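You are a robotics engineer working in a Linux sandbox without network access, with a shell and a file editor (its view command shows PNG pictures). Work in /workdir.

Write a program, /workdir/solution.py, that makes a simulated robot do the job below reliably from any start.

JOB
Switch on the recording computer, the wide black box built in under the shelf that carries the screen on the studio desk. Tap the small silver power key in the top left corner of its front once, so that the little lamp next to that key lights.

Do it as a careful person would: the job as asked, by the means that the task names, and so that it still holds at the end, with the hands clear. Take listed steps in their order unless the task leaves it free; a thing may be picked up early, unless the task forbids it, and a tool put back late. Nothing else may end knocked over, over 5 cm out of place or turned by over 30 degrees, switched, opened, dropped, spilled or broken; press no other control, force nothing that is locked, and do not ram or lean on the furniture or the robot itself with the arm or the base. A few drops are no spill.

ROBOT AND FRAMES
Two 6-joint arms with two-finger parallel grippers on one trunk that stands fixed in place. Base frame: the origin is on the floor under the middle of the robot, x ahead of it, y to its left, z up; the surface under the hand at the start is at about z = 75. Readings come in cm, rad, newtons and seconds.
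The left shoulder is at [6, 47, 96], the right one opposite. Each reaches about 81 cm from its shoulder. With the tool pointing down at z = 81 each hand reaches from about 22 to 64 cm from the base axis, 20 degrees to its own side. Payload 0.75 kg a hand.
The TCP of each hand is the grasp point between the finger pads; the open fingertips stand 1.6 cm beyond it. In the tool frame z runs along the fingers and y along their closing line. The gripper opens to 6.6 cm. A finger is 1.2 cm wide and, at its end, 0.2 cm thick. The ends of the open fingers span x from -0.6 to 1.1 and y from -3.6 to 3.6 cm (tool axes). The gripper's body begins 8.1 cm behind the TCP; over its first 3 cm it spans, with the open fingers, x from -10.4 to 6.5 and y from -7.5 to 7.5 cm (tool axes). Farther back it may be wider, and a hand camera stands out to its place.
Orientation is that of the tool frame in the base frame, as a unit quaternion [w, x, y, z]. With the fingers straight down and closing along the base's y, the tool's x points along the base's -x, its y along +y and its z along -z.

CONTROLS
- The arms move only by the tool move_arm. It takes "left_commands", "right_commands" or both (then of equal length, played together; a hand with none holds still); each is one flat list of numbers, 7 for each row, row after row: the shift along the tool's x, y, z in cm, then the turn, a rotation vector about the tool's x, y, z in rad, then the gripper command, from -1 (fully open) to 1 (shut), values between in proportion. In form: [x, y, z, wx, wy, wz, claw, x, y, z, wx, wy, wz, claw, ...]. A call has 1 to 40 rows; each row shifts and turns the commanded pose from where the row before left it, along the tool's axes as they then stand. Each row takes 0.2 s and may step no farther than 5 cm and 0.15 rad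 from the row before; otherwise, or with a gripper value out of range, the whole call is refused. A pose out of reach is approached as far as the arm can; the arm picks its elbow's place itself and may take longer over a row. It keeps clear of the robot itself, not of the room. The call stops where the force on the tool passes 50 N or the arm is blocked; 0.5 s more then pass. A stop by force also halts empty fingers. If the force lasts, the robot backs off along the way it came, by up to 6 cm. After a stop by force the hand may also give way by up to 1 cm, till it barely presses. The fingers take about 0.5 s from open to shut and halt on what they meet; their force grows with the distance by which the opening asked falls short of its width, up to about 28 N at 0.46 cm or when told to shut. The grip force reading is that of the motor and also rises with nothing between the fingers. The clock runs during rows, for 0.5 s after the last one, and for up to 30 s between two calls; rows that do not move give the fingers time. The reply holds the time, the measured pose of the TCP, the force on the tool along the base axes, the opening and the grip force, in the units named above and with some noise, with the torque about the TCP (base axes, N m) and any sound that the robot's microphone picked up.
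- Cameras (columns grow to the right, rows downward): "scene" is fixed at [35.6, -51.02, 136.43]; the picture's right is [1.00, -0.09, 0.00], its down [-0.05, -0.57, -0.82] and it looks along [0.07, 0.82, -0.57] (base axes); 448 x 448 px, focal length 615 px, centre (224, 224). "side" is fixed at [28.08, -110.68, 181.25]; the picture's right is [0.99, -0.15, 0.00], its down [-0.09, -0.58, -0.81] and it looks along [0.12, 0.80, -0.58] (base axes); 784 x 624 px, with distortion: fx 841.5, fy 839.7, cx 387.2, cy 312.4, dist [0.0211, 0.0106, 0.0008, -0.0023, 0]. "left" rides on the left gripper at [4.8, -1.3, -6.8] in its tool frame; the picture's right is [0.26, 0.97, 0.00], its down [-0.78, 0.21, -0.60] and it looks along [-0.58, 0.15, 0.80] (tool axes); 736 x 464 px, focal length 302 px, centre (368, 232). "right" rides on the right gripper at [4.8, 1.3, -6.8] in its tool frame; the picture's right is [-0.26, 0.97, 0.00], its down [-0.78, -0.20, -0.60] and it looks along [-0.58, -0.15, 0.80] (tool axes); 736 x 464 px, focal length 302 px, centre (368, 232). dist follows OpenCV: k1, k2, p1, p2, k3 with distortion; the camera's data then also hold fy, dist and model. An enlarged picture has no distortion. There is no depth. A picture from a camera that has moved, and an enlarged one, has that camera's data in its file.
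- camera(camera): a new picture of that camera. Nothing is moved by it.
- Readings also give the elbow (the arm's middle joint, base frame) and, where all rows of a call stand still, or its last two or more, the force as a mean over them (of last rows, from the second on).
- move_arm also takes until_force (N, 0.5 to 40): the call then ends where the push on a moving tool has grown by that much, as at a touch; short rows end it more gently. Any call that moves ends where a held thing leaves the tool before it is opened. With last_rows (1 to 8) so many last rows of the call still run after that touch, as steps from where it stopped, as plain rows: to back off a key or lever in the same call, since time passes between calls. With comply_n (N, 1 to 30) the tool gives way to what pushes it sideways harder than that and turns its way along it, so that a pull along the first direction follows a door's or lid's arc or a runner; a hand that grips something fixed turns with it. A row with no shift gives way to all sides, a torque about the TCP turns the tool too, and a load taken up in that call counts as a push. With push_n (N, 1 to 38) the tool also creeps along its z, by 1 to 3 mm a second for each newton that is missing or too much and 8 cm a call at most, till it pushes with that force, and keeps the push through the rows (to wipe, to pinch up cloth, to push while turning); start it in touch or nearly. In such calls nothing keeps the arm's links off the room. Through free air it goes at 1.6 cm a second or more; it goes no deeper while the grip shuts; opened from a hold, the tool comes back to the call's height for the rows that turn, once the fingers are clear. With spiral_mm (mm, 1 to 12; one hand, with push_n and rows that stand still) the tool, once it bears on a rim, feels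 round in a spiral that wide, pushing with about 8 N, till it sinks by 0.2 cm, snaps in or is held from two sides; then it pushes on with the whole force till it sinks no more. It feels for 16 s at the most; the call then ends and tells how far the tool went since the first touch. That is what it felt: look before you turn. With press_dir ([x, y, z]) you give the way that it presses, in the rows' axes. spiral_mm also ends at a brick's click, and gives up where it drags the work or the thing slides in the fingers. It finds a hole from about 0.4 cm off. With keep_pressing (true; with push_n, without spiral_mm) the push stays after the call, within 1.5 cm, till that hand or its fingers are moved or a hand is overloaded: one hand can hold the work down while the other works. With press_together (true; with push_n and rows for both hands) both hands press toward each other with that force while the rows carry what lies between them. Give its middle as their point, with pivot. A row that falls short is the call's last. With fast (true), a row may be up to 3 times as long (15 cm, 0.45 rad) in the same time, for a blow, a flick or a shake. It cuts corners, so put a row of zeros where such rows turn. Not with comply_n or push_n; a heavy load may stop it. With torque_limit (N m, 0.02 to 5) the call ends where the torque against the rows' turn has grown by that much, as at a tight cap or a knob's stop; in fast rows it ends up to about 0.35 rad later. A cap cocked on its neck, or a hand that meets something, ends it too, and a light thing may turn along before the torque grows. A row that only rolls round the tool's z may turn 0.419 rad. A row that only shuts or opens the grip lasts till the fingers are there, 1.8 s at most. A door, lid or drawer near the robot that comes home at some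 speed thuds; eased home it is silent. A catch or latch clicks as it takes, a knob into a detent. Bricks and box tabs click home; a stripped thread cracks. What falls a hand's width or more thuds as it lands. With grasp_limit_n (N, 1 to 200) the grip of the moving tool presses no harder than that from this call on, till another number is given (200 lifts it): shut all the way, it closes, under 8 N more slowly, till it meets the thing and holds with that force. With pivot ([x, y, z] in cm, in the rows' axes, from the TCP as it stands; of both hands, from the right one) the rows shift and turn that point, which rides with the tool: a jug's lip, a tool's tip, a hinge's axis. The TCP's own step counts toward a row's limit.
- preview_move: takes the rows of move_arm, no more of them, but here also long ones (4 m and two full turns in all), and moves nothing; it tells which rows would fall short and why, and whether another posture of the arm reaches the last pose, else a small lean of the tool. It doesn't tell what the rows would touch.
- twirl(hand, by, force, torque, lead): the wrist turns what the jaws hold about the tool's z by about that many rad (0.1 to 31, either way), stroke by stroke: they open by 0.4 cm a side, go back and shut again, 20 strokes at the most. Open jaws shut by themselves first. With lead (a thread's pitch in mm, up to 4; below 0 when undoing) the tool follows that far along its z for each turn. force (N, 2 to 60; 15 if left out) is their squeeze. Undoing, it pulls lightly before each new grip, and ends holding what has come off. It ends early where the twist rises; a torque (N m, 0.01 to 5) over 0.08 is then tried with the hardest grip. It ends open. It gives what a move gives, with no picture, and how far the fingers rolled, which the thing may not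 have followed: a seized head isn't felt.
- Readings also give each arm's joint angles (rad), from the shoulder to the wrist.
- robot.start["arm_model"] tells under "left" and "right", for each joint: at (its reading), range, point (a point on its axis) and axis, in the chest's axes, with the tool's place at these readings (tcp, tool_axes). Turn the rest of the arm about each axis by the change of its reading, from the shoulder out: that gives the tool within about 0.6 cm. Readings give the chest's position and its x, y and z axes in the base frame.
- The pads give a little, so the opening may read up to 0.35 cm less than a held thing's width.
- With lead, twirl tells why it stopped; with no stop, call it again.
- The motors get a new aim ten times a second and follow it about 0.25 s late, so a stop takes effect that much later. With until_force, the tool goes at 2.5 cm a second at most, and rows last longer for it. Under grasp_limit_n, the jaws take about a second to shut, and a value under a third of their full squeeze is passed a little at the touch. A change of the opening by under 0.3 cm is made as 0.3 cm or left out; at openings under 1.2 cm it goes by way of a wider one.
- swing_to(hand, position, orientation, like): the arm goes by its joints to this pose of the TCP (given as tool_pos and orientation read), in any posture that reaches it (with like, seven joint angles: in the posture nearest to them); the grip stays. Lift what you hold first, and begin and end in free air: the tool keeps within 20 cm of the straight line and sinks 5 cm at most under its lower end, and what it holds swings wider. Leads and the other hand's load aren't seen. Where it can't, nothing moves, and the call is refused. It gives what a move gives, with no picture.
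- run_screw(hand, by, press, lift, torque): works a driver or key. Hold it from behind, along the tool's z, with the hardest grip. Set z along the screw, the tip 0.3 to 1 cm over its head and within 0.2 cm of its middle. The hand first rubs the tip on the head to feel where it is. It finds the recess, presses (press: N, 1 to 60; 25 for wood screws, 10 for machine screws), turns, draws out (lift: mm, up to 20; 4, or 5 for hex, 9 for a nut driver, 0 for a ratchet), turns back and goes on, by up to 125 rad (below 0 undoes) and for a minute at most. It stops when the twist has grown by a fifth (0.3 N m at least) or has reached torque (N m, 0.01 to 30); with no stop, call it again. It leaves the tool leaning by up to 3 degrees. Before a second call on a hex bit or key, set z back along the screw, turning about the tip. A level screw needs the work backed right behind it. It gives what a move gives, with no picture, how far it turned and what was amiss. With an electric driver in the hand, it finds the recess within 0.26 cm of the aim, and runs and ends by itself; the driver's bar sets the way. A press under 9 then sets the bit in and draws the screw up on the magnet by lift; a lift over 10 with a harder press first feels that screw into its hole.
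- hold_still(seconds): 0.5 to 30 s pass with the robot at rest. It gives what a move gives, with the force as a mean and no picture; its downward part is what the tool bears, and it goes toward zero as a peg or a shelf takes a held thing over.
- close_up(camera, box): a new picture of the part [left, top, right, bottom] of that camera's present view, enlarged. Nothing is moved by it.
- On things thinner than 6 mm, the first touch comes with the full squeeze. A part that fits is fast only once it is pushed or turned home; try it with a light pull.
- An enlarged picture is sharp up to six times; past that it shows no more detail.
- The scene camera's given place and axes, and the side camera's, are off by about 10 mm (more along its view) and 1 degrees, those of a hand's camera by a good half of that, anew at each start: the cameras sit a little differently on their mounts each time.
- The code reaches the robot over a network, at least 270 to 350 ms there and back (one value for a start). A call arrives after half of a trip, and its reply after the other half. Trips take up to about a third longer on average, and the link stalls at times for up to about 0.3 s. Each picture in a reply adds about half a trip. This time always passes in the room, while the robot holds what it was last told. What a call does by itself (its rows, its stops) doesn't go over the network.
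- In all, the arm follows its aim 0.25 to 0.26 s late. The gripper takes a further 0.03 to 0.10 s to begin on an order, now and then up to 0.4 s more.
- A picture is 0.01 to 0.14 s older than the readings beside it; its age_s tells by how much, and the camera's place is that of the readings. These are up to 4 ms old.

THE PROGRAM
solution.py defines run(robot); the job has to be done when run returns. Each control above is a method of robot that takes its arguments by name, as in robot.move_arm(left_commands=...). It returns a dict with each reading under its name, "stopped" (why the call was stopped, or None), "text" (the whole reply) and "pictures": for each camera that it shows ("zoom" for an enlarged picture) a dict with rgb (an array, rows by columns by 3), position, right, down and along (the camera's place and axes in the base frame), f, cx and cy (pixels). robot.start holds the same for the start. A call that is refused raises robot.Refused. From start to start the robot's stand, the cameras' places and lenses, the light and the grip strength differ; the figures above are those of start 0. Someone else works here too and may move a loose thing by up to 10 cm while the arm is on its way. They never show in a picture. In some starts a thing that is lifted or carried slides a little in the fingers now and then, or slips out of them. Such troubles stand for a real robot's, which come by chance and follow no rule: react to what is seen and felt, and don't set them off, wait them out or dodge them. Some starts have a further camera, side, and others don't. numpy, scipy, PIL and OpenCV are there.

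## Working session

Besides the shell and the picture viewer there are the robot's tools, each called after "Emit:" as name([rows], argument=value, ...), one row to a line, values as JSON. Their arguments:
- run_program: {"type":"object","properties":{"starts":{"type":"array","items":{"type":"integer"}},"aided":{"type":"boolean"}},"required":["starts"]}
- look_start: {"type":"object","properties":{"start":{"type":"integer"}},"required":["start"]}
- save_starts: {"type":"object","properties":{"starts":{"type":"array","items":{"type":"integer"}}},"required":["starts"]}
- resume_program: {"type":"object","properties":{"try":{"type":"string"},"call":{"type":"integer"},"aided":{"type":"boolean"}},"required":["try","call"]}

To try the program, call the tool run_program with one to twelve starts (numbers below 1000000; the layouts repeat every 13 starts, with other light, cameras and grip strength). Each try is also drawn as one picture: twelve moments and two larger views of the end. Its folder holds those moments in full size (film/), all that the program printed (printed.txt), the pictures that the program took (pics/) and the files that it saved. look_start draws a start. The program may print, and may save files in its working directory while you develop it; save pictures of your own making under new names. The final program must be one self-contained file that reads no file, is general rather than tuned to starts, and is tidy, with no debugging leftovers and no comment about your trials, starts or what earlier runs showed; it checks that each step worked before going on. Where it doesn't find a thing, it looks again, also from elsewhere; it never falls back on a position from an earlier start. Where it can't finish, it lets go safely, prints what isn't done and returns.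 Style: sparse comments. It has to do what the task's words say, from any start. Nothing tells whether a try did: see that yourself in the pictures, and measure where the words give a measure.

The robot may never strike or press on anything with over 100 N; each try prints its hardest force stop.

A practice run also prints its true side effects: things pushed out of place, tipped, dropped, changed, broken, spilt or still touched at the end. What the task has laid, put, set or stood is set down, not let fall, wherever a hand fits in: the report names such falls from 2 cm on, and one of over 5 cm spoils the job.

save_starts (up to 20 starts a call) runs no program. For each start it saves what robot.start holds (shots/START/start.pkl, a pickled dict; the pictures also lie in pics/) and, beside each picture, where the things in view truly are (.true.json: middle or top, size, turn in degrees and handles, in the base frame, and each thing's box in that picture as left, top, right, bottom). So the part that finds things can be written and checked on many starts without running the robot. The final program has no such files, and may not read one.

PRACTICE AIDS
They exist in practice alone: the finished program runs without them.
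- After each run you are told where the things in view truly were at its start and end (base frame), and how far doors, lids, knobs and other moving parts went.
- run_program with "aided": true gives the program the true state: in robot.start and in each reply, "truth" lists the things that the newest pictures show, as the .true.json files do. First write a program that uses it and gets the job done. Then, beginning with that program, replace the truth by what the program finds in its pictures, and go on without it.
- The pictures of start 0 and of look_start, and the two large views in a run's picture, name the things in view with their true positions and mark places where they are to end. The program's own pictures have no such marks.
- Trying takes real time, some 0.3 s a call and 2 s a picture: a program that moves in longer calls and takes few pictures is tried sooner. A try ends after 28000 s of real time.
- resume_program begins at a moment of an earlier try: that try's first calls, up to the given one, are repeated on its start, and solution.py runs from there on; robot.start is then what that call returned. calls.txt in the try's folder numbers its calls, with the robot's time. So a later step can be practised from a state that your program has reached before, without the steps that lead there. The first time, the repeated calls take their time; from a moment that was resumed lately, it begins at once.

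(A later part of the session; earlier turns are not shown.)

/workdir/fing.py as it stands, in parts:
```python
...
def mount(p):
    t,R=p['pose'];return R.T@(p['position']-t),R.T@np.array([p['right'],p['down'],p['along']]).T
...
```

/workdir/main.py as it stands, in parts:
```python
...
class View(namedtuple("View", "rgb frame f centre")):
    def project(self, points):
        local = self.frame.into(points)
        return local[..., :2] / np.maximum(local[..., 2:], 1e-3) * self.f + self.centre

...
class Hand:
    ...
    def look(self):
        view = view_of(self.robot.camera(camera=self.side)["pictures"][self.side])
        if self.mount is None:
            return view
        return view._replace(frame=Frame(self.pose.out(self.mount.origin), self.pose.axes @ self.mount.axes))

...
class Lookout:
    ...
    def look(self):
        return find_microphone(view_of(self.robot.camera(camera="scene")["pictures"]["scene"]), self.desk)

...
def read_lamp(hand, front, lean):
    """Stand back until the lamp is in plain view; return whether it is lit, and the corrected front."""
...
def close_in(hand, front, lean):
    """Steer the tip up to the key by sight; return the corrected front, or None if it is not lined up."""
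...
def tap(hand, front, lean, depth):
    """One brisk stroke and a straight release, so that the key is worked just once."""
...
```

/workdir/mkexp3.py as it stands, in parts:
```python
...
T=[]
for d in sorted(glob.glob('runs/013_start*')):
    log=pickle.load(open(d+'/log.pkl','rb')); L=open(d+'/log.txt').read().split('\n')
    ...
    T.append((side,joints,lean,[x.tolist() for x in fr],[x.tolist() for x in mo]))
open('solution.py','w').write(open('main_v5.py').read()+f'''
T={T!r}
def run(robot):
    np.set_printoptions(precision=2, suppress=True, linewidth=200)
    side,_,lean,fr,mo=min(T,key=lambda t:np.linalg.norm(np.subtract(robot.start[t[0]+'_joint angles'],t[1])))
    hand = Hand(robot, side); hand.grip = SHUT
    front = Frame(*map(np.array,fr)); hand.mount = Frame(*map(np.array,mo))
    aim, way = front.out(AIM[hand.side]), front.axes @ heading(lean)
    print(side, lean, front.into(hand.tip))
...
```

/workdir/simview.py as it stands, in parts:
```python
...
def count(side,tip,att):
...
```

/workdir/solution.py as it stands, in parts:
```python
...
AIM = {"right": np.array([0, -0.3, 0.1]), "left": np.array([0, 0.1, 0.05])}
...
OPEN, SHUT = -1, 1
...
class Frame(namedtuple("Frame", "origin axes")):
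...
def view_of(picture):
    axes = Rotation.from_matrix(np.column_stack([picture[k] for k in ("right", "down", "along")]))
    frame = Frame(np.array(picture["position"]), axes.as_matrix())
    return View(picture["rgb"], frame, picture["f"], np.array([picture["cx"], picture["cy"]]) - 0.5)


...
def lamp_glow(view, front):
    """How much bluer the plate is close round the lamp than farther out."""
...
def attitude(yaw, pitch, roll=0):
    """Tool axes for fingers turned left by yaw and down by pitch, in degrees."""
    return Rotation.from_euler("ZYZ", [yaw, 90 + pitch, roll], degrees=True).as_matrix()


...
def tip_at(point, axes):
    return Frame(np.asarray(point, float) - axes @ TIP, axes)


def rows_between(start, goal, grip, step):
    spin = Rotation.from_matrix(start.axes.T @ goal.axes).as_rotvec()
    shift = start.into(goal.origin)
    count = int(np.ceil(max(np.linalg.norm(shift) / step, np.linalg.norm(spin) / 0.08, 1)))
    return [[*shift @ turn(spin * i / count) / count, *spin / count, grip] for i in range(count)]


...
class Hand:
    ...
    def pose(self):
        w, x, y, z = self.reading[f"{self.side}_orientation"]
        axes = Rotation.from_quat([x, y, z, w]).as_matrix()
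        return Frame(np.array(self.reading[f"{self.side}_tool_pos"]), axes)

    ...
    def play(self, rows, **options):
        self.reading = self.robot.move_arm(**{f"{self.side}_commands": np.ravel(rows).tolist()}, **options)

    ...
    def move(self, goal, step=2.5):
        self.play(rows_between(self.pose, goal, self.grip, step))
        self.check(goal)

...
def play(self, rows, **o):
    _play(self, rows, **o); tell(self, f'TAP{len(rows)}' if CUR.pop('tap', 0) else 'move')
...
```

View /workdir/pics/z.png

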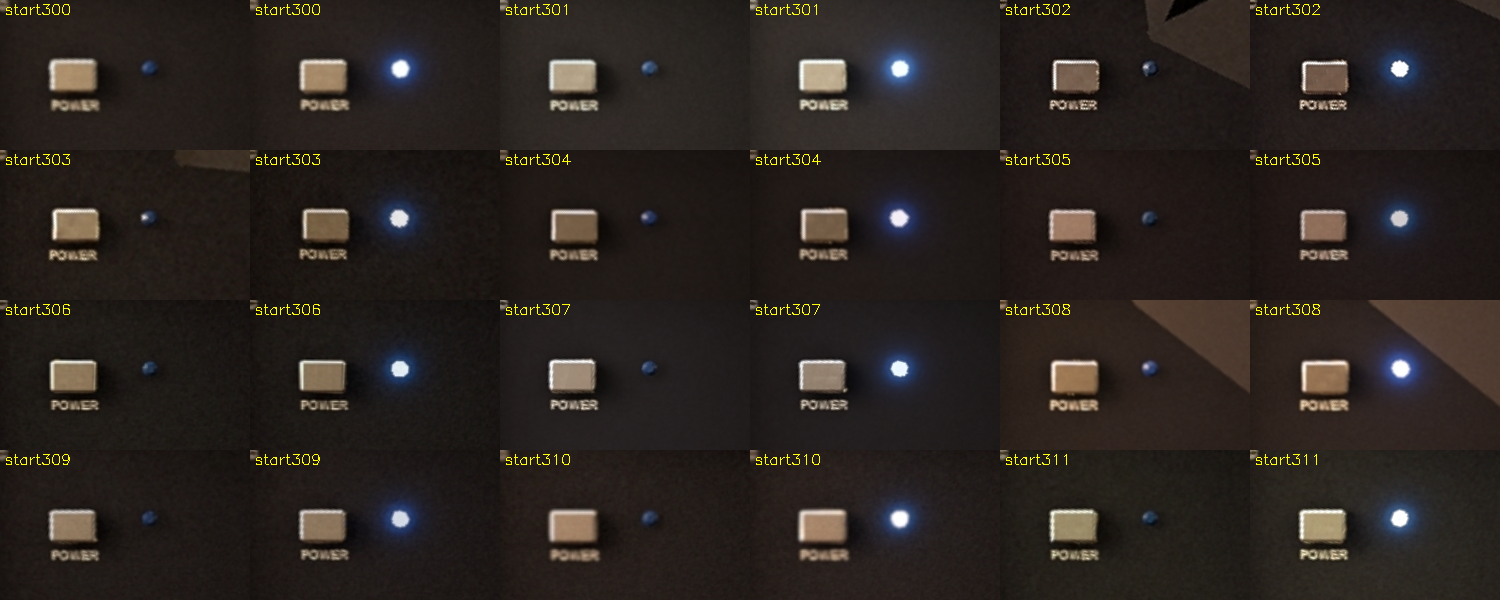

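```bash
cd /workdir && sed -e "s/runs\/013_start\*/runs\/049_start*/; s/main_v5.py/main.py/" mkexp3.py > mkexp4.py && cat > /tmp/e1.py <<'E'
    for depth in (0.45, 0.62, 0.62, 0.62):
        tap(hand, front, lean, depth)
        t = hand.reading['text']
        lit, front = read_lamp(hand, front, lean)
        robot.close_up(camera=side, box=[int(v) for v in np.r_[hand.look().project(front.origin) - 60, hand.look().project(front.origin) + 60]])
        print(depth, 'click' in t, hand.reading['stopped'], lit, [ (x) for x in robot.camera(camera=side).get('truth', []) if 'power button' in str(x)])
        front = close_in(hand, front, lean)
E
python mkexp4.py /tmp/e1.py
```

```text
runs/049_start300 right (16, 10, 0) [26]  ['heard: click']
runs/049_start301 right (18, 10, 15) [26]  ['heard: click']
runs/049_start302 left (4, 10, 60) [26]  ['heard: click']
runs/049_start303 left (0, 10, 60) [26]  ['heard: click']
runs/049_start304 left (8, 10, 60) [26]  ['heard: click']
runs/049_start305 right (18, 10, 0) [26]  ['heard: click']
runs/049_start306 left (12, 10, 15) [26]  ['heard: click']
runs/049_start307 right (18, 10, 0) [26]  ['heard: click']
runs/049_start308 left (8, 10, 60) [26]  ['heard: click']
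runs/049_start309 right (18, 10, 0) [26]  ['heard: click']
runs/049_start310 left (14, 10, 15) [26]  ['heard: click']
runs/049_start311 right (16, 10, 0) [26]  ['heard: click']
```

Emit:
resume_program(try="049_start305", call=26, aided=true)

```text
start 305: the program ran to its end; ended at 111 s after 64 calls; force stops 0; side effects: none; picture: runs/050_start305/film.png
truly, at the start (base frame, cm): recording computer power button middle [61.6, 0.5, 84.7], slid to -0.0 (shut 0.0, open 0.3); desk microphone middle [52.2, 8.1, 89.2], turned -1.0 degrees; escape key middle [29.9, -34.3, 76.6], slid to -0.0 (shut 0.0, open 0.3); recording computer gain knob middle [60.7, -15.5, 80.4], turned to -0.0 degrees (shut 0.0, open 270.0); recording computer phantom power switch middle [60.2, -7.5, 79.8], turned to -0.0 degrees (shut 0.0, open 50.0); recording computer monitor knob middle [60.6, -23.0, 80.4], turned to 135.0 degrees (shut 0.0, open 270.0); microphone lead middle [56.9, -3.7, 75.7]; trackball middle [47.4, -38.3, 77.4], turned -21.0 degrees; recording computer phones knob middle [60.5, -30.5, 80.4], turned to 135.0 degrees (shut 0.0, open 270.0); space bar middle [30.2, -45.3, 76.6], slid to -0.0 (shut 0.0, open 0.3)
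truly, at the end (base frame, cm): recording computer power button middle [61.6, 0.5, 84.7], slid to -0.0 (shut 0.0, open 0.3); recording computer phantom power switch middle [60.2, -7.5, 79.8], turned to -0.0 degrees (shut 0.0, open 50.0); microphone lead middle [56.9, -3.7, 75.7]; desk microphone middle [52.2, 8.1, 89.2], turned -1.0 degrees; recording computer gain knob middle [60.7, -15.5, 80.4], turned to -0.0 degrees (shut 0.0, open 270.0); recording computer monitor knob middle [60.6, -23.0, 80.4], turned to 135.0 degrees (shut 0.0, open 270.0); recording computer phones knob middle [60.5, -30.5, 80.4], turned to 135.0 degrees (shut 0.0, open 270.0); trackball middle [47.4, -38.3, 77.4], turned -21.0 degrees
truly, parts that move: recording computer power button slides from 0 (shut) to 3 (open) mm: -0 at the start, -0 to -0 on the way, -0 at the end; escape key slides from 0 (shut) to 3 (open) mm: -0 at the start, -0 to -0 on the way, -0 at the end; recording computer gain knob turns from 0 (shut) to 270 (open) degrees: -0 at the start, -0 to -0 on the way, -0 at the end; recording computer phantom power switch turns from 0 (shut) to 50 (open) degrees: -0 at the start, -0 to -0 on the way, -0 at the end; recording computer monitor knob turns from 0 (shut) to 270 (open) degrees: 135 at the start, 135 to 135 on the way, 135 at the end; recording computer phones knob turns from 0 (shut) to 270 (open) degrees: 135 at the start, 135 to 135 on the way, 135 at the end; space bar slides from 0 (shut) to 3 (open) mm: -0 at the start, -0 to -0 on the way, -0 at the end
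right (18, 10, 0) [-1.78 -0.47  0.44]
0.45 True None True [{'name': 'recording computer power button', 'centre': [61.6, 0.5, 84.7], 'handles': [[61.3, 0.5, 84.7]], 'moves': 'slides', 'axis': [1.0, -0.01, 0.0], 'now': -0.0, 'shut_open': [0.0, 0.3]}]
0.62 True None False [{'name': 'recording computer power button', 'centre': [61.6, 0.5, 84.7], 'handles': [[61.3, 0.5, 84.7]], 'moves': 'slides', 'axis': [1.0, -0.01, 0.0], 'now': -0.0, 'shut_open': [0.0, 0.3]}]
0.62 True None True [{'name': 'recording computer power button', 'centre': [61.6, 0.5, 84.7], 'handles': [[61.3, 0.5, 84.7]], 'moves': 'slides', 'axis': [1.0, -0.01, 0.0], 'now': -0.0, 'shut_open': [0.0, 0.3]}]
0.62 True None False [{'name': 'recording computer power button', 'centre': [61.6, 0.5, 84.7], 'handles': [[61.3, 0.5, 84.7]], 'moves': 'slides', 'axis': [1.0, -0.01, 0.0], 'now': -0.0, 'shut_open': [0.0, 0.3]}]
```

```bash
cd /workdir && cat > /tmp/e1.py <<'E'
    def now():
        return [(x['now'], x['centre']) for x in robot.camera(camera=side).get('truth', []) if 'power button' in x['name']]
    print(now())
    lit, front = read_lamp(hand, front, lean)
    print(lit, now())
    robot.close_up(camera=side, box=[int(v) for v in np.r_[hand.look().project(front.origin) - 60, hand.look().project(front.origin) + 60]])
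    for i in range(3):
        robot.hold_still(seconds=10)
        print(lamp_glow(hand.look(), front), now())
E
python mkexp4.py /tmp/e1.py >/dev/null; python - <<'E'
s=open('/workdir/solution.py').read()
s=s.replace("side,_,lean,fr,mo=min(T,","side,_,lean,fr,mo=min(T[5:6],")
open('/workdir/solution.py','w').write(s)
E
```

```text
(no output)
```

Emit:
resume_program(try="049_start305", call=27, aided=true)

```text
start 305: the program ran to its end; ended at 81 s after 16 calls; force stops 0; side effects: none; picture: runs/051_start305/film.png
truly, at the start (base frame, cm): recording computer power button middle [61.6, 0.5, 84.7], slid to -0.0 (shut 0.0, open 0.3); desk microphone middle [52.2, 8.1, 89.2], turned -1.0 degrees; escape key middle [29.9, -34.3, 76.6], slid to -0.0 (shut 0.0, open 0.3); recording computer gain knob middle [60.7, -15.5, 80.4], turned to -0.0 degrees (shut 0.0, open 270.0); recording computer phantom power switch middle [60.2, -7.5, 79.8], turned to -0.0 degrees (shut 0.0, open 50.0); recording computer monitor knob middle [60.6, -23.0, 80.4], turned to 135.0 degrees (shut 0.0, open 270.0); microphone lead middle [56.9, -3.7, 75.7]; trackball middle [47.4, -38.3, 77.4], turned -21.0 degrees; recording computer phones knob middle [60.5, -30.5, 80.4], turned to 135.0 degrees (shut 0.0, open 270.0); space bar middle [30.2, -45.3, 76.6], slid to -0.0 (shut 0.0, open 0.3)
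truly, at the end (base frame, cm): recording computer power button middle [61.9, 0.5, 84.7], slid to 0.3 (shut 0.0, open 0.3); desk microphone middle [52.2, 8.1, 89.2], turned -1.0 degrees; microphone lead middle [56.9, -3.7, 75.7]; recording computer phantom power switch middle [60.2, -7.5, 79.8], turned to -0.0 degrees (shut 0.0, open 50.0); recording computer gain knob middle [60.7, -15.5, 80.4], turned to -0.0 degrees (shut 0.0, open 270.0); recording computer monitor knob middle [60.6, -23.0, 80.4], turned to 135.0 degrees (shut 0.0, open 270.0); recording computer phones knob middle [60.5, -30.5, 80.4], turned to 135.0 degrees (shut 0.0, open 270.0); trackball middle [47.4, -38.3, 77.4], turned -21.0 degrees
truly, parts that move: recording computer power button slides from 0 (shut) to 3 (open) mm: -0 at the start, -0 to 3 on the way, 3 at the end; escape key slides from 0 (shut) to 3 (open) mm: -0 at the start, -0 to -0 on the way, -0 at the end; recording computer gain knob turns from 0 (shut) to 270 (open) degrees: -0 at the start, -0 to -0 on the way, -0 at the end; recording computer phantom power switch turns from 0 (shut) to 50 (open) degrees: -0 at the start, -0 to -0 on the way, -0 at the end; recording computer monitor knob turns from 0 (shut) to 270 (open) degrees: 135 at the start, 135 to 135 on the way, 135 at the end; recording computer phones knob turns from 0 (shut) to 270 (open) degrees: 135 at the start, 135 to 135 on the way, 135 at the end; space bar slides from 0 (shut) to 3 (open) mm: -0 at the start, -0 to -0 on the way, -0 at the end
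right (18, 10, 0) [-3.08 -1.1  -0.81]
[(0.3, [61.9, 0.5, 84.7])]
True [(0.3, [61.9, 0.5, 84.7])]
0.6596964 [(0.3, [61.9, 0.5, 84.7])]
0.6628318 [(0.3, [61.9, 0.5, 84.7])]
0.6571748 [(0.3, [61.9, 0.5, 84.7])]
```

```bash
cd /workdir && cat > /tmp/head4.py <<'E'
    from collections import Counter
    rng = np.random.default_rng(1)
    def observe():
        hand.move(tip_at(aim - (6 if lean[2] < 20 else 10) * way + [0, -(lean[2] > 20) * 2, 0.5], hand.pose.axes), 1.5)
        r = robot.camera(camera=side)
        view = view_of(r['pictures'][side])._replace(frame=Frame(hand.pose.out(hand.mount.origin), hand.pose.axes @ hand.mount.axes))
        q = [x['now'] for x in r['truth'] if 'power button' in x['name']]
        return lamp_glow(view, front), q[0] if q else -1
    state = observe()[0] > 0.2
    def trial(depth, step=1.5, rstep=0.7, dwell=0, off=(0, 0, 0), force=0, slow=None):
        nonlocal state
        aim = front.out(AIM[hand.side] + off + rng.normal(0, [0.03, 0.06, 0.06]))
        for gap in (3.5, 1.8):
            hand.move(tip_at(aim - gap * way, front.axes @ attitude(*lean)), 0.8)
        deep, free, clear = (tip_at(aim + along * way + [0, 0, lift], hand.pose.axes)
                         for along, lift in ((depth, 0), (depth - 2, 0), (depth - 4, 1)))
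        press = rows_between(hand.pose, deep, SHUT, step) + [[0] * 6 + [1]] * dwell
        release = rows_between(deep, free, SHUT, rstep) + rows_between(free, clear, SHUT, 1.4)
        hand.play(press + release, **(dict(until_force=force, last_rows=len(release)) if force else {}))
        t = hand.reading['text']
        row = t.split('touch in row ')[1].split(';')[0] if 'touch in row' in t else ''
        if hand.reading['stopped']: row = 'F' + hand.reading['stopped'].split(' N')[0][-3:].strip()
        g, q = observe()
        now = g > 0.2
        out = f"{row}{'c' * t.count('click')}{'T' if now != state else 'n'}{'?' if 0.1 < g < 0.3 else ''}{'' if abs(q) < 0.05 else f'[{q}]'}"
        state = now
        return out
E
cat /tmp/head4.py > /tmp/e1.py; cat >> /tmp/e1.py <<'E'
    for d in (0.62, 0.45, 0.8):
        print(d, *[trial(d) for _ in range(25)])
E
python mkexp4.py /tmp/e1.py >/dev/null; sed -i 's/side,_,lean,fr,mo=min(T,/side,_,lean,fr,mo=min(T[5:6],/' solution.py
```

```text
(no output)
```

Emit:
resume_program(try="049_start305", call=27, aided=true)

```text
start 305: the program ran to its end; ended at 593 s after 377 calls; force stops 1, the hardest at 50 N; side effects: none; picture: runs/052_start305/film.png
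truly, at the start (base frame, cm): recording computer power button middle [61.6, 0.5, 84.7], slid to -0.0 (shut 0.0, open 0.3); desk microphone middle [52.2, 8.1, 89.2], turned -1.0 degrees; escape key middle [29.9, -34.3, 76.6], slid to -0.0 (shut 0.0, open 0.3); recording computer gain knob middle [60.7, -15.5, 80.4], turned to -0.0 degrees (shut 0.0, open 270.0); recording computer phantom power switch middle [60.2, -7.5, 79.8], turned to -0.0 degrees (shut 0.0, open 50.0); recording computer monitor knob middle [60.6, -23.0, 80.4], turned to 135.0 degrees (shut 0.0, open 270.0); microphone lead middle [56.9, -3.7, 75.7]; trackball middle [47.4, -38.3, 77.4], turned -21.0 degrees; recording computer phones knob middle [60.5, -30.5, 80.4], turned to 135.0 degrees (shut 0.0, open 270.0); space bar middle [30.2, -45.3, 76.6], slid to -0.0 (shut 0.0, open 0.3)
truly, at the end (base frame, cm): recording computer power button middle [61.6, 0.5, 84.7], slid to -0.0 (shut 0.0, open 0.3); desk microphone middle [52.2, 8.1, 89.2], turned -1.0 degrees; recording computer phantom power switch middle [60.2, -7.5, 79.8], turned to -0.0 degrees (shut 0.0, open 50.0); microphone lead middle [56.9, -3.7, 75.7]; recording computer gain knob middle [60.7, -15.5, 80.4], turned to -0.0 degrees (shut 0.0, open 270.0); recording computer monitor knob middle [60.6, -23.0, 80.4], turned to 135.0 degrees (shut 0.0, open 270.0); recording computer phones knob middle [60.5, -30.5, 80.4], turned to 135.0 degrees (shut 0.0, open 270.0); trackball middle [47.4, -38.3, 77.4], turned -21.0 degrees
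truly, parts that move: recording computer power button slides from 0 (shut) to 3 (open) mm: -0 at the start, -0 to 3 on the way, -0 at the end; escape key slides from 0 (shut) to 3 (open) mm: -0 at the start, -0 to -0 on the way, -0 at the end; recording computer gain knob turns from 0 (shut) to 270 (open) degrees: -0 at the start, -0 to -0 on the way, -0 at the end; recording computer phantom power switch turns from 0 (shut) to 50 (open) degrees: -0 at the start, -0 to -0 on the way, -0 at the end; recording computer monitor knob turns from 0 (shut) to 270 (open) degrees: 135 at the start, 135 to 135 on the way, 135 at the end; recording computer phones knob turns from 0 (shut) to 270 (open) degrees: 135 at the start, 135 to 135 on the way, 135 at the end; space bar slides from 0 (shut) to 3 (open) mm: -0 at the start, -0 to -0 on the way, -0 at the end
right (18, 10, 0) [-3.08 -1.1  -0.81]
0.62 n cn cn cT cT cT cT cT cT cT cT cT cT cT cT cT cT cT cT cT cT cT cT cT cT
0.45 cT cT cT cT cT cT cT cT cT cT cT cT cT cT cT cT cT cT cT cT cT cT cT cT cT
0.8 cT cT[0.3] n cT cT cT cT cT cT cT cT F50cT cT cT cT cT cT cT cT cT cT cT cT cT cT
```

```bash
cd /workdir && cat /tmp/head4.py > /tmp/e1.py; cat >> /tmp/e1.py <<'E'
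    print(*[f"{d:.2f}:" + ','.join(trial(d) for _ in range(5)) for d in (0.35, 0.45, 0.55, 0.65, 0.75, 0.85)])
E
python mkexp4.py /tmp/e1.py >/dev/null
```

```text
(no output)
```

Emit:
resume_program(try="049_start300", call=26, aided=true)

```text
start 300: the program ran to its end; ended at 284 s after 152 calls; force stops 1, the hardest at 50 N; side effects: none; picture: runs/053_start300/film.png
truly, at the start (base frame, cm): recording computer power button middle [58.9, -5.0, 84.8], slid to -0.0 (shut 0.0, open 0.3); desk microphone middle [50.1, 3.3, 89.3], turned -5.0 degrees; recording computer gain knob middle [56.8, -20.9, 80.6], turned to -0.0 degrees (shut 0.0, open 270.0); recording computer monitor knob middle [56.1, -28.3, 80.6], turned to 135.0 degrees (shut 0.0, open 270.0); escape key middle [24.6, -37.3, 76.8], slid to -0.0 (shut 0.0, open 0.3); recording computer phones knob middle [55.4, -35.8, 80.6], turned to 135.0 degrees (shut 0.0, open 270.0); recording computer phantom power switch middle [56.9, -12.8, 79.9], turned to -0.0 degrees (shut 0.0, open 50.0); trackball middle [41.8, -42.6, 77.5], turned -25.0 degrees; microphone lead middle [53.8, -8.8, 75.8]; space bar middle [24.0, -48.2, 76.8], slid to -0.0 (shut 0.0, open 0.3); wide screen middle [69.6, -38.6, 112.8], turned -95.0 degrees; computer keyboard middle [28.5, -56.5, 76.2], turned -93.0 degrees
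truly, at the end (base frame, cm): recording computer power button middle [58.9, -5.0, 84.8], slid to -0.0 (shut 0.0, open 0.3); desk microphone middle [50.1, 3.3, 89.3], turned -5.0 degrees; recording computer phantom power switch middle [56.9, -12.8, 79.9], turned to -0.0 degrees (shut 0.0, open 50.0); microphone lead middle [53.8, -8.8, 75.8]; recording computer gain knob middle [56.8, -20.9, 80.6], turned to -0.0 degrees (shut 0.0, open 270.0); recording computer monitor knob middle [56.1, -28.3, 80.6], turned to 135.0 degrees (shut 0.0, open 270.0); recording computer phones knob middle [55.4, -35.8, 80.6], turned to 135.0 degrees (shut 0.0, open 270.0); trackball middle [41.8, -42.6, 77.5], turned -25.0 degrees; escape key middle [24.6, -37.3, 76.8], slid to -0.0 (shut 0.0, open 0.3)
truly, parts that move: recording computer power button slides from 0 (shut) to 3 (open) mm: -0 at the start, -0 to -0 on the way, -0 at the end; recording computer gain knob turns from 0 (shut) to 270 (open) degrees: -0 at the start, -0 to -0 on the way, -0 at the end; recording computer monitor knob turns from 0 (shut) to 270 (open) degrees: 135 at the start, 135 to 135 on the way, 135 at the end; escape key slides from 0 (shut) to 3 (open) mm: -0 at the start, -0 to -0 on the way, -0 at the end; recording computer phones knob turns from 0 (shut) to 270 (open) degrees: 135 at the start, 135 to 135 on the way, 135 at the end; recording computer phantom power switch turns from 0 (shut) to 50 (open) degrees: -0 at the start, -0 to -0 on the way, -0 at the end; space bar slides from 0 (shut) to 3 (open) mm: -0 at the start, -0 to -0 on the way, -0 at the end
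right (16, 10, 0) [-1.71 -0.52  0.4 ]
0.35:n,n,n,n,n 0.45:T,T,T,n,n 0.55:cn,cn,T,cT,T 0.65:cT,cT,cT,cT,cT 0.75:cT,cT,cT,cT,cT 0.85:cT,F50cT,cT,cT,cT
```

Emit:
resume_program(try="049_start301", call=26, aided=true)

```text
start 301: the program ran to its end; ended at 270 s after 152 calls; force stops 2, the hardest at 53 N; side effects: none; picture: runs/054_start301/film.png
truly, at the start (base frame, cm): recording computer power button middle [64.0, -36.4, 85.4], slid to -0.0 (shut 0.0, open 0.3); desk microphone middle [55.3, -28.1, 89.8], turned -5.0 degrees; escape key middle [29.9, -68.8, 77.3], slid to -0.0 (shut 0.0, open 0.3)
truly, at the end (base frame, cm): recording computer power button middle [64.0, -36.4, 85.4], slid to -0.0 (shut 0.0, open 0.3); recording computer phantom power switch middle [62.0, -44.3, 80.4], turned to -0.0 degrees (shut 0.0, open 50.0); microphone lead middle [59.0, -40.2, 76.3]; desk microphone middle [55.3, -28.1, 89.8], turned -5.0 degrees; recording computer gain knob middle [62.0, -52.3, 81.1], turned to 0.0 degrees (shut 0.0, open 270.0); recording computer monitor knob middle [61.3, -59.8, 81.1], turned to 135.0 degrees (shut 0.0, open 270.0); recording computer phones knob middle [60.7, -67.2, 81.1], turned to 135.0 degrees (shut 0.0, open 270.0); trackball middle [47.0, -74.1, 78.0], turned -25.0 degrees; escape key middle [29.9, -68.8, 77.3], slid to -0.0 (shut 0.0, open 0.3)
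truly, parts that move: recording computer power button slides from 0 (shut) to 3 (open) mm: -0 at the start, -0 to 3 on the way, -0 at the end; escape key slides from 0 (shut) to 3 (open) mm: -0 at the start, -0 to -0 on the way, -0 at the end; recording computer phantom power switch turns from 0 (shut) to 50 (open) degrees: -0 at the start, -0 to -0 on the way, -0 at the end; recording computer gain knob turns from 0 (shut) to 270 (open) degrees: 0 at the start, 0 to 0 on the way, 0 at the end; recording computer monitor knob turns from 0 (shut) to 270 (open) degrees: 135 at the start, 135 to 135 on the way, 135 at the end; recording computer phones knob turns from 0 (shut) to 270 (open) degrees: 135 at the start, 135 to 135 on the way, 135 at the end; space bar slides from 0 (shut) to 3 (open) mm: -0 at the start, -0 to -0 on the way, -0 at the end
right (18, 10, 15) [-1.65 -0.66  0.32]
0.35:cT,cT,T,cT,T 0.45:cT,cT,cT,cT,cT 0.55:cT,cT,cT,cT,cT 0.65:cT,cT,cT,cT,cT 0.75:cT,cT,cT,cT,cT 0.85:F53cT,cT,cT,cT,F50cT
```

Emit:
resume_program(try="049_start302", call=26, aided=true)

```text
start 302: the program ran to its end; ended at 316 s after 152 calls; force stops 3, the hardest at 50 N; side effects: none; picture: runs/055_start302/film.png
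truly, at the start (base frame, cm): recording computer power button middle [62.7, 8.1, 84.0], slid to -0.0 (shut 0.0, open 0.3); desk microphone middle [52.9, 15.0, 88.4], turned 3.0 degrees; escape key middle [33.5, -28.8, 75.9], slid to -0.0 (shut 0.0, open 0.3); trackball middle [51.3, -31.6, 76.6], turned -17.0 degrees; recording computer gain knob middle [62.9, -7.9, 79.7], turned to -0.0 degrees (shut 0.0, open 270.0); recording computer monitor knob middle [63.4, -15.4, 79.7], turned to 135.0 degrees (shut 0.0, open 270.0); space bar middle [34.5, -39.8, 75.9], slid to -0.0 (shut 0.0, open 0.3); recording computer phantom power switch middle [61.9, 0.0, 79.0], turned to -0.0 degrees (shut 0.0, open 50.0); recording computer phones knob middle [63.8, -22.9, 79.7], turned to 135.0 degrees (shut 0.0, open 270.0); microphone lead middle [58.3, 3.6, 74.9]
truly, at the end (base frame, cm): recording computer power button middle [62.7, 8.1, 84.0], slid to -0.0 (shut 0.0, open 0.3); desk microphone middle [52.9, 15.0, 88.4], turned 3.0 degrees; microphone lead middle [58.3, 3.6, 74.9]; recording computer phantom power switch middle [61.9, 0.0, 79.0], turned to -0.0 degrees (shut 0.0, open 50.0); recording computer gain knob middle [62.9, -7.9, 79.7], turned to -0.0 degrees (shut 0.0, open 270.0); escape key middle [33.5, -28.8, 75.9], slid to -0.0 (shut 0.0, open 0.3); recording computer monitor knob middle [63.4, -15.4, 79.7], turned to 135.0 degrees (shut 0.0, open 270.0); space bar middle [34.5, -39.8, 75.9], slid to -0.0 (shut 0.0, open 0.3); trackball middle [51.3, -31.6, 76.6], turned -17.0 degrees; computer keyboard middle [40.1, -47.3, 75.4], turned -85.0 degrees; recording computer phones knob middle [63.8, -22.9, 79.7], turned to 135.0 degrees (shut 0.0, open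 270.0); enter key middle [35.7, -52.7, 75.9], slid to -0.0 (shut 0.0, open 0.3); desk mat middle [44.6, -54.8, 74.6], turned 5.0 degrees; headphone amplifier left knob middle [67.9, -51.7, 77.7], turned to 0.0 degrees (shut 0.0, open 270.0)
truly, parts that move: recording computer power button slides from 0 (shut) to 3 (open) mm: -0 at the start, -0 to 3 on the way, -0 at the end; escape key slides from 0 (shut) to 3 (open) mm: -0 at the start, -0 to -0 on the way, -0 at the end; recording computer gain knob turns from 0 (shut) to 270 (open) degrees: -0 at the start, -0 to -0 on the way, -0 at the end; recording computer monitor knob turns from 0 (shut) to 270 (open) degrees: 135 at the start, 135 to 135 on the way, 135 at the end; space bar slides from 0 (shut) to 3 (open) mm: -0 at the start, -0 to -0 on the way, -0 at the end; recording computer phantom power switch turns from 0 (shut) to 50 (open) degrees: -0 at the start, -0 to -0 on the way, -0 at the end; recording computer phones knob turns from 0 (shut) to 270 (open) degrees: 135 at the start, 135 to 135 on the way, 135 at the end; enter key slides from 0 (shut) to 3 (open) mm: -0 at the start, -0 to -0 on the way, -0 at the end
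left (4, 10, 60) [-1.79  0.13  0.24]
0.35:cT,cT,cT,cT,cT 0.45:cT,cT,cT,cT,cT 0.55:cT,cT,cT,cT,cT 0.65:cT,cT,cT,cT,cT 0.75:cT,cT,cT,cT,cT 0.85:F50cT,cT,F50cT,F50cT,cT
```

Emit:
resume_program(try="049_start303", call=26, aided=true)

```text
start 303: the program ran to its end; ended at 319 s after 152 calls; force stops 1, the hardest at 50 N; side effects: none; picture: runs/056_start303/film.png
truly, at the start (base frame, cm): recording computer power button middle [63.5, 4.5, 84.8], slid to -0.0 (shut 0.0, open 0.3); desk microphone middle [54.6, 12.6, 89.2], turned -4.0 degrees; escape key middle [30.0, -28.6, 76.7], slid to -0.0 (shut 0.0, open 0.3); recording computer gain knob middle [61.8, -11.4, 80.5], turned to -0.0 degrees (shut 0.0, open 270.0); recording computer monitor knob middle [61.3, -18.9, 80.5], turned to 135.0 degrees (shut 0.0, open 270.0); trackball middle [47.3, -33.5, 77.4], turned -24.0 degrees; recording computer phantom power switch middle [61.7, -3.4, 79.8], turned to -0.0 degrees (shut 0.0, open 50.0); microphone lead middle [58.6, 0.5, 75.7]; recording computer phones knob middle [60.8, -26.4, 80.5], turned to 135.0 degrees (shut 0.0, open 270.0); space bar middle [29.7, -39.6, 76.7], slid to -0.0 (shut 0.0, open 0.3); computer keyboard middle [34.4, -47.7, 76.2], turned -92.0 degrees
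truly, at the end (base frame, cm): recording computer power button middle [63.5, 4.5, 84.8], slid to -0.0 (shut 0.0, open 0.3); desk microphone middle [54.6, 12.6, 89.2], turned -4.0 degrees; microphone lead middle [58.6, 0.5, 75.7]; recording computer phantom power switch middle [61.7, -3.4, 79.8], turned to -0.0 degrees (shut 0.0, open 50.0); recording computer gain knob middle [61.8, -11.4, 80.5], turned to -0.0 degrees (shut 0.0, open 270.0); escape key middle [30.0, -28.6, 76.7], slid to -0.0 (shut 0.0, open 0.3); space bar middle [29.7, -39.6, 76.7], slid to -0.0 (shut 0.0, open 0.3); recording computer monitor knob middle [61.3, -18.9, 80.5], turned to 135.0 degrees (shut 0.0, open 270.0); trackball middle [47.3, -33.5, 77.4], turned -24.0 degrees; computer keyboard middle [34.4, -47.7, 76.2], turned -92.0 degrees; enter key middle [29.3, -52.6, 76.7], slid to -0.0 (shut 0.0, open 0.3); recording computer phones knob middle [60.8, -26.4, 80.5], turned to 135.0 degrees (shut 0.0, open 270.0); desk mat middle [37.9, -55.7, 75.4], turned -2.0 degrees; headphone amplifier left knob middle [61.4, -55.5, 78.5], turned to 0.0 degrees (shut 0.0, open 270.0)
truly, parts that move: recording computer power button slides from 0 (shut) to 3 (open) mm: -0 at the start, -0 to 1.5 on the way, -0 at the end; escape key slides from 0 (shut) to 3 (open) mm: -0 at the start, -0 to -0 on the way, -0 at the end; recording computer gain knob turns from 0 (shut) to 270 (open) degrees: -0 at the start, -0 to -0 on the way, -0 at the end; recording computer monitor knob turns from 0 (shut) to 270 (open) degrees: 135 at the start, 135 to 135 on the way, 135 at the end; recording computer phantom power switch turns from 0 (shut) to 50 (open) degrees: -0 at the start, -0 to -0 on the way,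 -0 at the end; recording computer phones knob turns from 0 (shut) to 270 (open) degrees: 135 at the start, 135 to 135 on the way, 135 at the end; space bar slides from 0 (shut) to 3 (open) mm: -0 at the start, -0 to -0 on the way, -0 at the end; headphone amplifier left knob turns from 0 (shut) to 270 (open) degrees: 0 at the start, 0 to 0 on the way, 0 at the end
left (0, 10, 60) [-1.74  0.12  0.39]
0.35:n,n,n,n,n 0.45:n,n,cT,n,n 0.55:cn,cn,cT,cT,cT 0.65:cT,cT,cT,cT,cT 0.75:cT,cT,cT,cT,cT 0.85:cT,cT,cT,F50cT,cT
```

Emit:
resume_program(try="049_start304", call=26, aided=true)

```text
start 304: the program ran to its end; ended at 309 s after 152 calls; force stops 0; side effects: none; picture: runs/057_start304/film.png
truly, at the start (base frame, cm): recording computer power button middle [59.0, 5.8, 83.9], slid to -0.0 (shut 0.0, open 0.3); desk microphone middle [49.7, 13.5, 88.3], turned -1.0 degrees; escape key middle [27.0, -28.7, 75.8], slid to -0.0 (shut 0.0, open 0.3); microphone lead middle [54.3, 1.7, 74.8]; far studio speaker middle [85.9, 33.3, 107.6], turned -91.0 degrees; recording computer gain knob middle [58.0, -10.1, 79.6], turned to -0.0 degrees (shut 0.0, open 270.0); trackball middle [44.5, -32.9, 76.5], turned -21.0 degrees; recording computer monitor knob middle [57.8, -17.6, 79.6], turned to 135.0 degrees (shut 0.0, open 270.0); recording computer phantom power switch middle [57.6, -2.1, 78.9], turned to -0.0 degrees (shut 0.0, open 50.0); space bar middle [27.2, -39.7, 75.8], slid to -0.0 (shut 0.0, open 0.3); recording computer phones knob middle [57.7, -25.1, 79.6], turned to 135.0 degrees (shut 0.0, open 270.0)
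truly, at the end (base frame, cm): recording computer power button middle [59.0, 5.8, 83.9], slid to -0.0 (shut 0.0, open 0.3); desk microphone middle [49.7, 13.5, 88.3], turned -1.0 degrees; recording computer phantom power switch middle [57.6, -2.1, 78.9], turned to -0.0 degrees (shut 0.0, open 50.0); microphone lead middle [54.3, 1.7, 74.8]; recording computer gain knob middle [58.0, -10.1, 79.6], turned to -0.0 degrees (shut 0.0, open 270.0); escape key middle [27.0, -28.7, 75.8], slid to -0.0 (shut 0.0, open 0.3); recording computer monitor knob middle [57.8, -17.6, 79.6], turned to 135.0 degrees (shut 0.0, open 270.0); space bar middle [27.2, -39.7, 75.8], slid to -0.0 (shut 0.0, open 0.3); trackball middle [44.5, -32.9, 76.5], turned -21.0 degrees; computer keyboard middle [32.2, -47.6, 75.3], turned -89.0 degrees; recording computer phones knob middle [57.7, -25.1, 79.6], turned to 135.0 degrees (shut 0.0, open 270.0); enter key middle [27.4, -52.7, 75.8], slid to -0.0 (shut 0.0, open 0.3); desk mat middle [36.1, -55.4, 74.5], turned 0.0 degrees
truly, parts that move: recording computer power button slides from 0 (shut) to 3 (open) mm: -0 at the start, -0 to -0 on the way, -0 at the end; escape key slides from 0 (shut) to 3 (open) mm: -0 at the start, -0 to -0 on the way, -0 at the end; recording computer gain knob turns from 0 (shut) to 270 (open) degrees: -0 at the start, -0 to -0 on the way, -0 at the end; recording computer monitor knob turns from 0 (shut) to 270 (open) degrees: 135 at the start, 135 to 135 on the way, 135 at the end; recording computer phantom power switch turns from 0 (shut) to 50 (open) degrees: -0 at the start, -0 to -0 on the way, -0 at the end; space bar slides from 0 (shut) to 3 (open) mm: -0 at the start, -0 to -0 on the way, -0 at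 the end; recording computer phones knob turns from 0 (shut) to 270 (open) degrees: 135 at the start, 135 to 135 on the way, 135 at the end; enter key slides from 0 (shut) to 3 (open) mm: -0 at the start, -0 to -0 on the way, -0 at the end
left (8, 10, 60) [-1.77  0.06  0.37]
0.35:T,cT,cT,cT,T 0.45:cT,cT,cT,T,cT 0.55:cT,cT,cT,cT,cT 0.65:cT,cT,cT,cT,cT 0.75:cT,cT,cT,cT,cT 0.85:cT,cT,cT,cT,cT
```

Emit:
resume_program(try="049_start306", call=26, aided=true)

```text
start 306: the program ran to its end; ended at 267 s after 152 calls; force stops 0; side effects: none; picture: runs/058_start306/film.png
truly, at the start (base frame, cm): recording computer power button middle [59.8, 9.2, 84.3], slid to -0.0 (shut 0.0, open 0.3); desk microphone middle [50.0, 16.3, 88.8], turned 2.0 degrees; escape key middle [29.9, -27.2, 76.2], slid to -0.0 (shut 0.0, open 0.3); microphone lead middle [55.3, 4.8, 75.3]; recording computer phantom power switch middle [58.8, 1.1, 79.4], turned to -0.0 degrees (shut 0.0, open 50.0); recording computer gain knob middle [59.7, -6.8, 80.0], turned to -0.0 degrees (shut 0.0, open 270.0); trackball middle [47.6, -30.3, 77.0], turned -18.0 degrees; space bar middle [30.8, -38.2, 76.2], slid to -0.0 (shut 0.0, open 0.3); recording computer monitor knob middle [60.0, -14.3, 80.0], turned to 135.0 degrees (shut 0.0, open 270.0); recording computer phones knob middle [60.3, -21.8, 80.0], turned to 135.0 degrees (shut 0.0, open 270.0)
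truly, at the end (base frame, cm): recording computer power button middle [59.8, 9.2, 84.3], slid to -0.0 (shut 0.0, open 0.3); desk microphone middle [50.0, 16.3, 88.8], turned 2.0 degrees; recording computer phantom power switch middle [58.8, 1.1, 79.4], turned to -0.0 degrees (shut 0.0, open 50.0); microphone lead middle [55.3, 4.8, 75.3]; recording computer gain knob middle [59.7, -6.8, 80.0], turned to -0.0 degrees (shut 0.0, open 270.0); escape key middle [29.9, -27.2, 76.2], slid to -0.0 (shut 0.0, open 0.3); recording computer monitor knob middle [60.0, -14.3, 80.0], turned to 135.0 degrees (shut 0.0, open 270.0); space bar middle [30.8, -38.2, 76.2], slid to -0.0 (shut 0.0, open 0.3); trackball middle [47.6, -30.3, 77.0], turned -18.0 degrees; computer keyboard middle [36.2, -45.8, 75.7], turned -86.0 degrees; enter key middle [31.7, -51.1, 76.2], slid to -0.0 (shut 0.0, open 0.3); recording computer phones knob middle [60.3, -21.8, 80.0], turned to 135.0 degrees (shut 0.0, open 270.0); desk mat middle [40.6, -53.4, 75.0], turned 4.0 degrees
truly, parts that move: recording computer power button slides from 0 (shut) to 3 (open) mm: -0 at the start, -0 to -0 on the way, -0 at the end; escape key slides from 0 (shut) to 3 (open) mm: -0 at the start, -0 to -0 on the way, -0 at the end; recording computer phantom power switch turns from 0 (shut) to 50 (open) degrees: -0 at the start, -0 to -0 on the way, -0 at the end; recording computer gain knob turns from 0 (shut) to 270 (open) degrees: -0 at the start, -0 to -0 on the way, -0 at the end; space bar slides from 0 (shut) to 3 (open) mm: -0 at the start, -0 to -0 on the way, -0 at the end; recording computer monitor knob turns from 0 (shut) to 270 (open) degrees: 135 at the start, 135 to 135 on the way, 135 at the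 end; recording computer phones knob turns from 0 (shut) to 270 (open) degrees: 135 at the start, 135 to 135 on the way, 135 at the end; enter key slides from 0 (shut) to 3 (open) mm: -0 at the start, -0 to -0 on the way, -0 at the end
left (12, 10, 15) [-1.82 -0.05  0.35]
0.35:cT,T,T,cT,cT 0.45:cT,cT,T,cT,T 0.55:cT,cT,cT,cT,cT 0.65:cT,cT,cT,cT,cT 0.75:cT,cT,cT,cT,cT 0.85:cT,cT,cT,cT,cT
```

Emit:
resume_program(try="049_start307", call=26, aided=true)

```text
start 307: the program ran to its end; ended at 268 s after 152 calls; force stops 1, the hardest at 50 N; side effects: none; picture: runs/059_start307/film.png
truly, at the start (base frame, cm): recording computer power button middle [59.7, -5.6, 84.2], slid to -0.0 (shut 0.0, open 0.3); desk microphone middle [51.1, 2.9, 88.6], turned -6.0 degrees; recording computer gain knob middle [57.3, -21.4, 79.9], turned to -0.0 degrees (shut 0.0, open 270.0); recording computer phantom power switch middle [57.6, -13.4, 79.2], turned to -0.0 degrees (shut 0.0, open 50.0); recording computer monitor knob middle [56.5, -28.9, 79.9], turned to 135.0 degrees (shut 0.0, open 270.0); microphone lead middle [54.6, -9.3, 75.1]; recording computer phones knob middle [55.7, -36.3, 79.9], turned to 135.0 degrees (shut 0.0, open 270.0); trackball middle [41.9, -42.9, 76.8], turned -26.0 degrees; wide screen middle [69.8, -39.4, 112.2], turned -96.0 degrees
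truly, at the end (base frame, cm): recording computer power button middle [59.7, -5.6, 84.2], slid to -0.0 (shut 0.0, open 0.3); recording computer phantom power switch middle [57.6, -13.4, 79.2], turned to -0.0 degrees (shut 0.0, open 50.0); microphone lead middle [54.6, -9.3, 75.1]; desk microphone middle [51.1, 2.9, 88.6], turned -6.0 degrees; recording computer gain knob middle [57.3, -21.4, 79.9], turned to -0.0 degrees (shut 0.0, open 270.0); recording computer monitor knob middle [56.5, -28.9, 79.9], turned to 135.0 degrees (shut 0.0, open 270.0); recording computer phones knob middle [55.7, -36.3, 79.9], turned to 135.0 degrees (shut 0.0, open 270.0)
truly, parts that move: recording computer power button slides from 0 (shut) to 3 (open) mm: -0 at the start, -0 to 0.4 on the way, -0 at the end; recording computer gain knob turns from 0 (shut) to 270 (open) degrees: -0 at the start, -0 to -0 on the way, -0 at the end; recording computer phantom power switch turns from 0 (shut) to 50 (open) degrees: -0 at the start, -0 to -0 on the way, -0 at the end; recording computer monitor knob turns from 0 (shut) to 270 (open) degrees: 135 at the start, 135 to 135 on the way, 135 at the end; recording computer phones knob turns from 0 (shut) to 270 (open) degrees: 135 at the start, 135 to 135 on the way, 135 at the end
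right (18, 10, 0) [-1.7  -0.5   0.42]
0.35:n,n,n,n,n 0.45:n,n,T,n,n 0.55:cn,cT,cT,cT,T 0.65:cT,cT,cT,cT,cT 0.75:cT,cT,cT,cT,cT 0.85:cT,cT,cT,cT,F50cT
```

Emit:
resume_program(try="049_start308", call=26, aided=true)

```text
start 308: the program ran to its end; ended at 310 s after 152 calls; force stops 0; side effects: none; picture: runs/060_start308/film.png
truly, at the start (base frame, cm): recording computer power button middle [59.5, 6.1, 84.1], slid to -0.0 (shut 0.0, open 0.3); desk microphone middle [50.2, 13.8, 88.5], turned -1.0 degrees; microphone lead middle [54.7, 1.9, 75.0]; recording computer phantom power switch middle [58.0, -1.9, 79.1], turned to -0.0 degrees (shut 0.0, open 50.0); escape key middle [27.5, -28.5, 76.0], slid to -0.0 (shut 0.0, open 0.3); recording computer gain knob middle [58.5, -9.9, 79.8], turned to -0.0 degrees (shut 0.0, open 270.0); recording computer monitor knob middle [58.3, -17.4, 79.8], turned to 135.0 degrees (shut 0.0, open 270.0); trackball middle [45.0, -32.6, 76.7], turned -21.0 degrees; space bar middle [27.7, -39.5, 76.0], slid to -0.0 (shut 0.0, open 0.3); recording computer phones knob middle [58.2, -24.9, 79.8], turned to 135.0 degrees (shut 0.0, open 270.0)
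truly, at the end (base frame, cm): recording computer power button middle [59.5, 6.1, 84.1], slid to -0.0 (shut 0.0, open 0.3); desk microphone middle [50.2, 13.8, 88.5], turned -1.0 degrees; recording computer phantom power switch middle [58.0, -1.9, 79.1], turned to -0.0 degrees (shut 0.0, open 50.0); microphone lead middle [54.7, 1.9, 75.0]; recording computer gain knob middle [58.5, -9.9, 79.8], turned to -0.0 degrees (shut 0.0, open 270.0); escape key middle [27.5, -28.5, 76.0], slid to -0.0 (shut 0.0, open 0.3); recording computer monitor knob middle [58.3, -17.4, 79.8], turned to 135.0 degrees (shut 0.0, open 270.0); space bar middle [27.7, -39.5, 76.0], slid to -0.0 (shut 0.0, open 0.3); trackball middle [45.0, -32.6, 76.7], turned -21.0 degrees; computer keyboard middle [32.7, -47.4, 75.5], turned -89.0 degrees; recording computer phones knob middle [58.2, -24.9, 79.8], turned to 135.0 degrees (shut 0.0, open 270.0); enter key middle [27.9, -52.5, 76.0], slid to -0.0 (shut 0.0, open 0.3); desk mat middle [36.6, -55.2, 74.7], turned 0.0 degrees
truly, parts that move: recording computer power button slides from 0 (shut) to 3 (open) mm: -0 at the start, -0 to -0 on the way, -0 at the end; recording computer phantom power switch turns from 0 (shut) to 50 (open) degrees: -0 at the start, -0 to -0 on the way, -0 at the end; escape key slides from 0 (shut) to 3 (open) mm: -0 at the start, -0 to -0 on the way, -0 at the end; recording computer gain knob turns from 0 (shut) to 270 (open) degrees: -0 at the start, -0 to -0 on the way, -0 at the end; recording computer monitor knob turns from 0 (shut) to 270 (open) degrees: 135 at the start, 135 to 135 on the way, 135 at the end; space bar slides from 0 (shut) to 3 (open) mm: -0 at the start, -0 to -0 on the way, -0 at the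 end; recording computer phones knob turns from 0 (shut) to 270 (open) degrees: 135 at the start, 135 to 135 on the way, 135 at the end; enter key slides from 0 (shut) to 3 (open) mm: -0 at the start, -0 to -0 on the way, -0 at the end
left (8, 10, 60) [-1.81 -0.23  0.4 ]
0.35:cT,cT,cT,cT,n 0.45:cT,cT,T,cT,cT 0.55:cT,cT,cT,cT,cT 0.65:cT,cT,cT,cT,cT 0.75:cT,cT,cT,cT,cT 0.85:cT,cT,cT,cT,cT
```

Emit:
resume_program(try="049_start309", call=26, aided=true)

```text
start 309: the program ran to its end; ended at 273 s after 152 calls; force stops 1, the hardest at 50 N; side effects: none; picture: runs/061_start309/film.png
truly, at the start (base frame, cm): recording computer power button middle [58.7, 0.5, 85.3], slid to -0.0 (shut 0.0, open 0.3); desk microphone middle [49.3, 8.0, 89.7], turned 0.0 degrees; escape key middle [27.5, -34.7, 77.2], slid to -0.0 (shut 0.0, open 0.3); recording computer gain knob middle [58.1, -15.5, 81.0], turned to -0.0 degrees (shut 0.0, open 270.0); recording computer monitor knob middle [58.1, -23.0, 81.0], turned to 135.0 degrees (shut 0.0, open 270.0); recording computer phantom power switch middle [57.4, -7.5, 80.3], turned to -0.0 degrees (shut 0.0, open 50.0); microphone lead middle [54.1, -3.8, 76.2]; trackball middle [45.1, -38.5, 77.9], turned -20.0 degrees; recording computer phones knob middle [58.1, -30.5, 81.0], turned to 135.0 degrees (shut 0.0, open 270.0); space bar middle [27.9, -45.7, 77.2], slid to -0.0 (shut 0.0, open 0.3); wide screen middle [72.5, -32.0, 113.3], turned -90.0 degrees
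truly, at the end (base frame, cm): recording computer power button middle [58.7, 0.5, 85.3], slid to -0.0 (shut 0.0, open 0.3); desk microphone middle [49.3, 8.0, 89.7], turned 0.0 degrees; recording computer phantom power switch middle [57.4, -7.5, 80.3], turned to -0.0 degrees (shut 0.0, open 50.0); microphone lead middle [54.1, -3.8, 76.2]; recording computer gain knob middle [58.1, -15.5, 81.0], turned to -0.0 degrees (shut 0.0, open 270.0); recording computer monitor knob middle [58.1, -23.0, 81.0], turned to 135.0 degrees (shut 0.0, open 270.0); recording computer phones knob middle [58.1, -30.5, 81.0], turned to 135.0 degrees (shut 0.0, open 270.0); trackball middle [45.1, -38.5, 77.9], turned -20.0 degrees
truly, parts that move: recording computer power button slides from 0 (shut) to 3 (open) mm: -0 at the start, -0 to 1.2 on the way, -0 at the end; escape key slides from 0 (shut) to 3 (open) mm: -0 at the start, -0 to -0 on the way, -0 at the end; recording computer gain knob turns from 0 (shut) to 270 (open) degrees: -0 at the start, -0 to -0 on the way, -0 at the end; recording computer monitor knob turns from 0 (shut) to 270 (open) degrees: 135 at the start, 135 to 135 on the way, 135 at the end; recording computer phantom power switch turns from 0 (shut) to 50 (open) degrees: -0 at the start, -0 to -0 on the way, -0 at the end; recording computer phones knob turns from 0 (shut) to 270 (open) degrees: 135 at the start, 135 to 135 on the way, 135 at the end; space bar slides from 0 (shut) to 3 (open) mm: -0 at the start, -0 to -0 on the way, -0 at the end
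right (18, 10, 0) [-1.77 -0.43  0.38]
0.35:cT,cT,cT,cT,cT 0.45:cT,cT,cT,cT,cT 0.55:F50cT,cT,cT,cT,cT 0.65:cT,cT,cT,cT,cT 0.75:cT,cT,cT,cT,cT 0.85:cT,cT,cT,cT,cT
```

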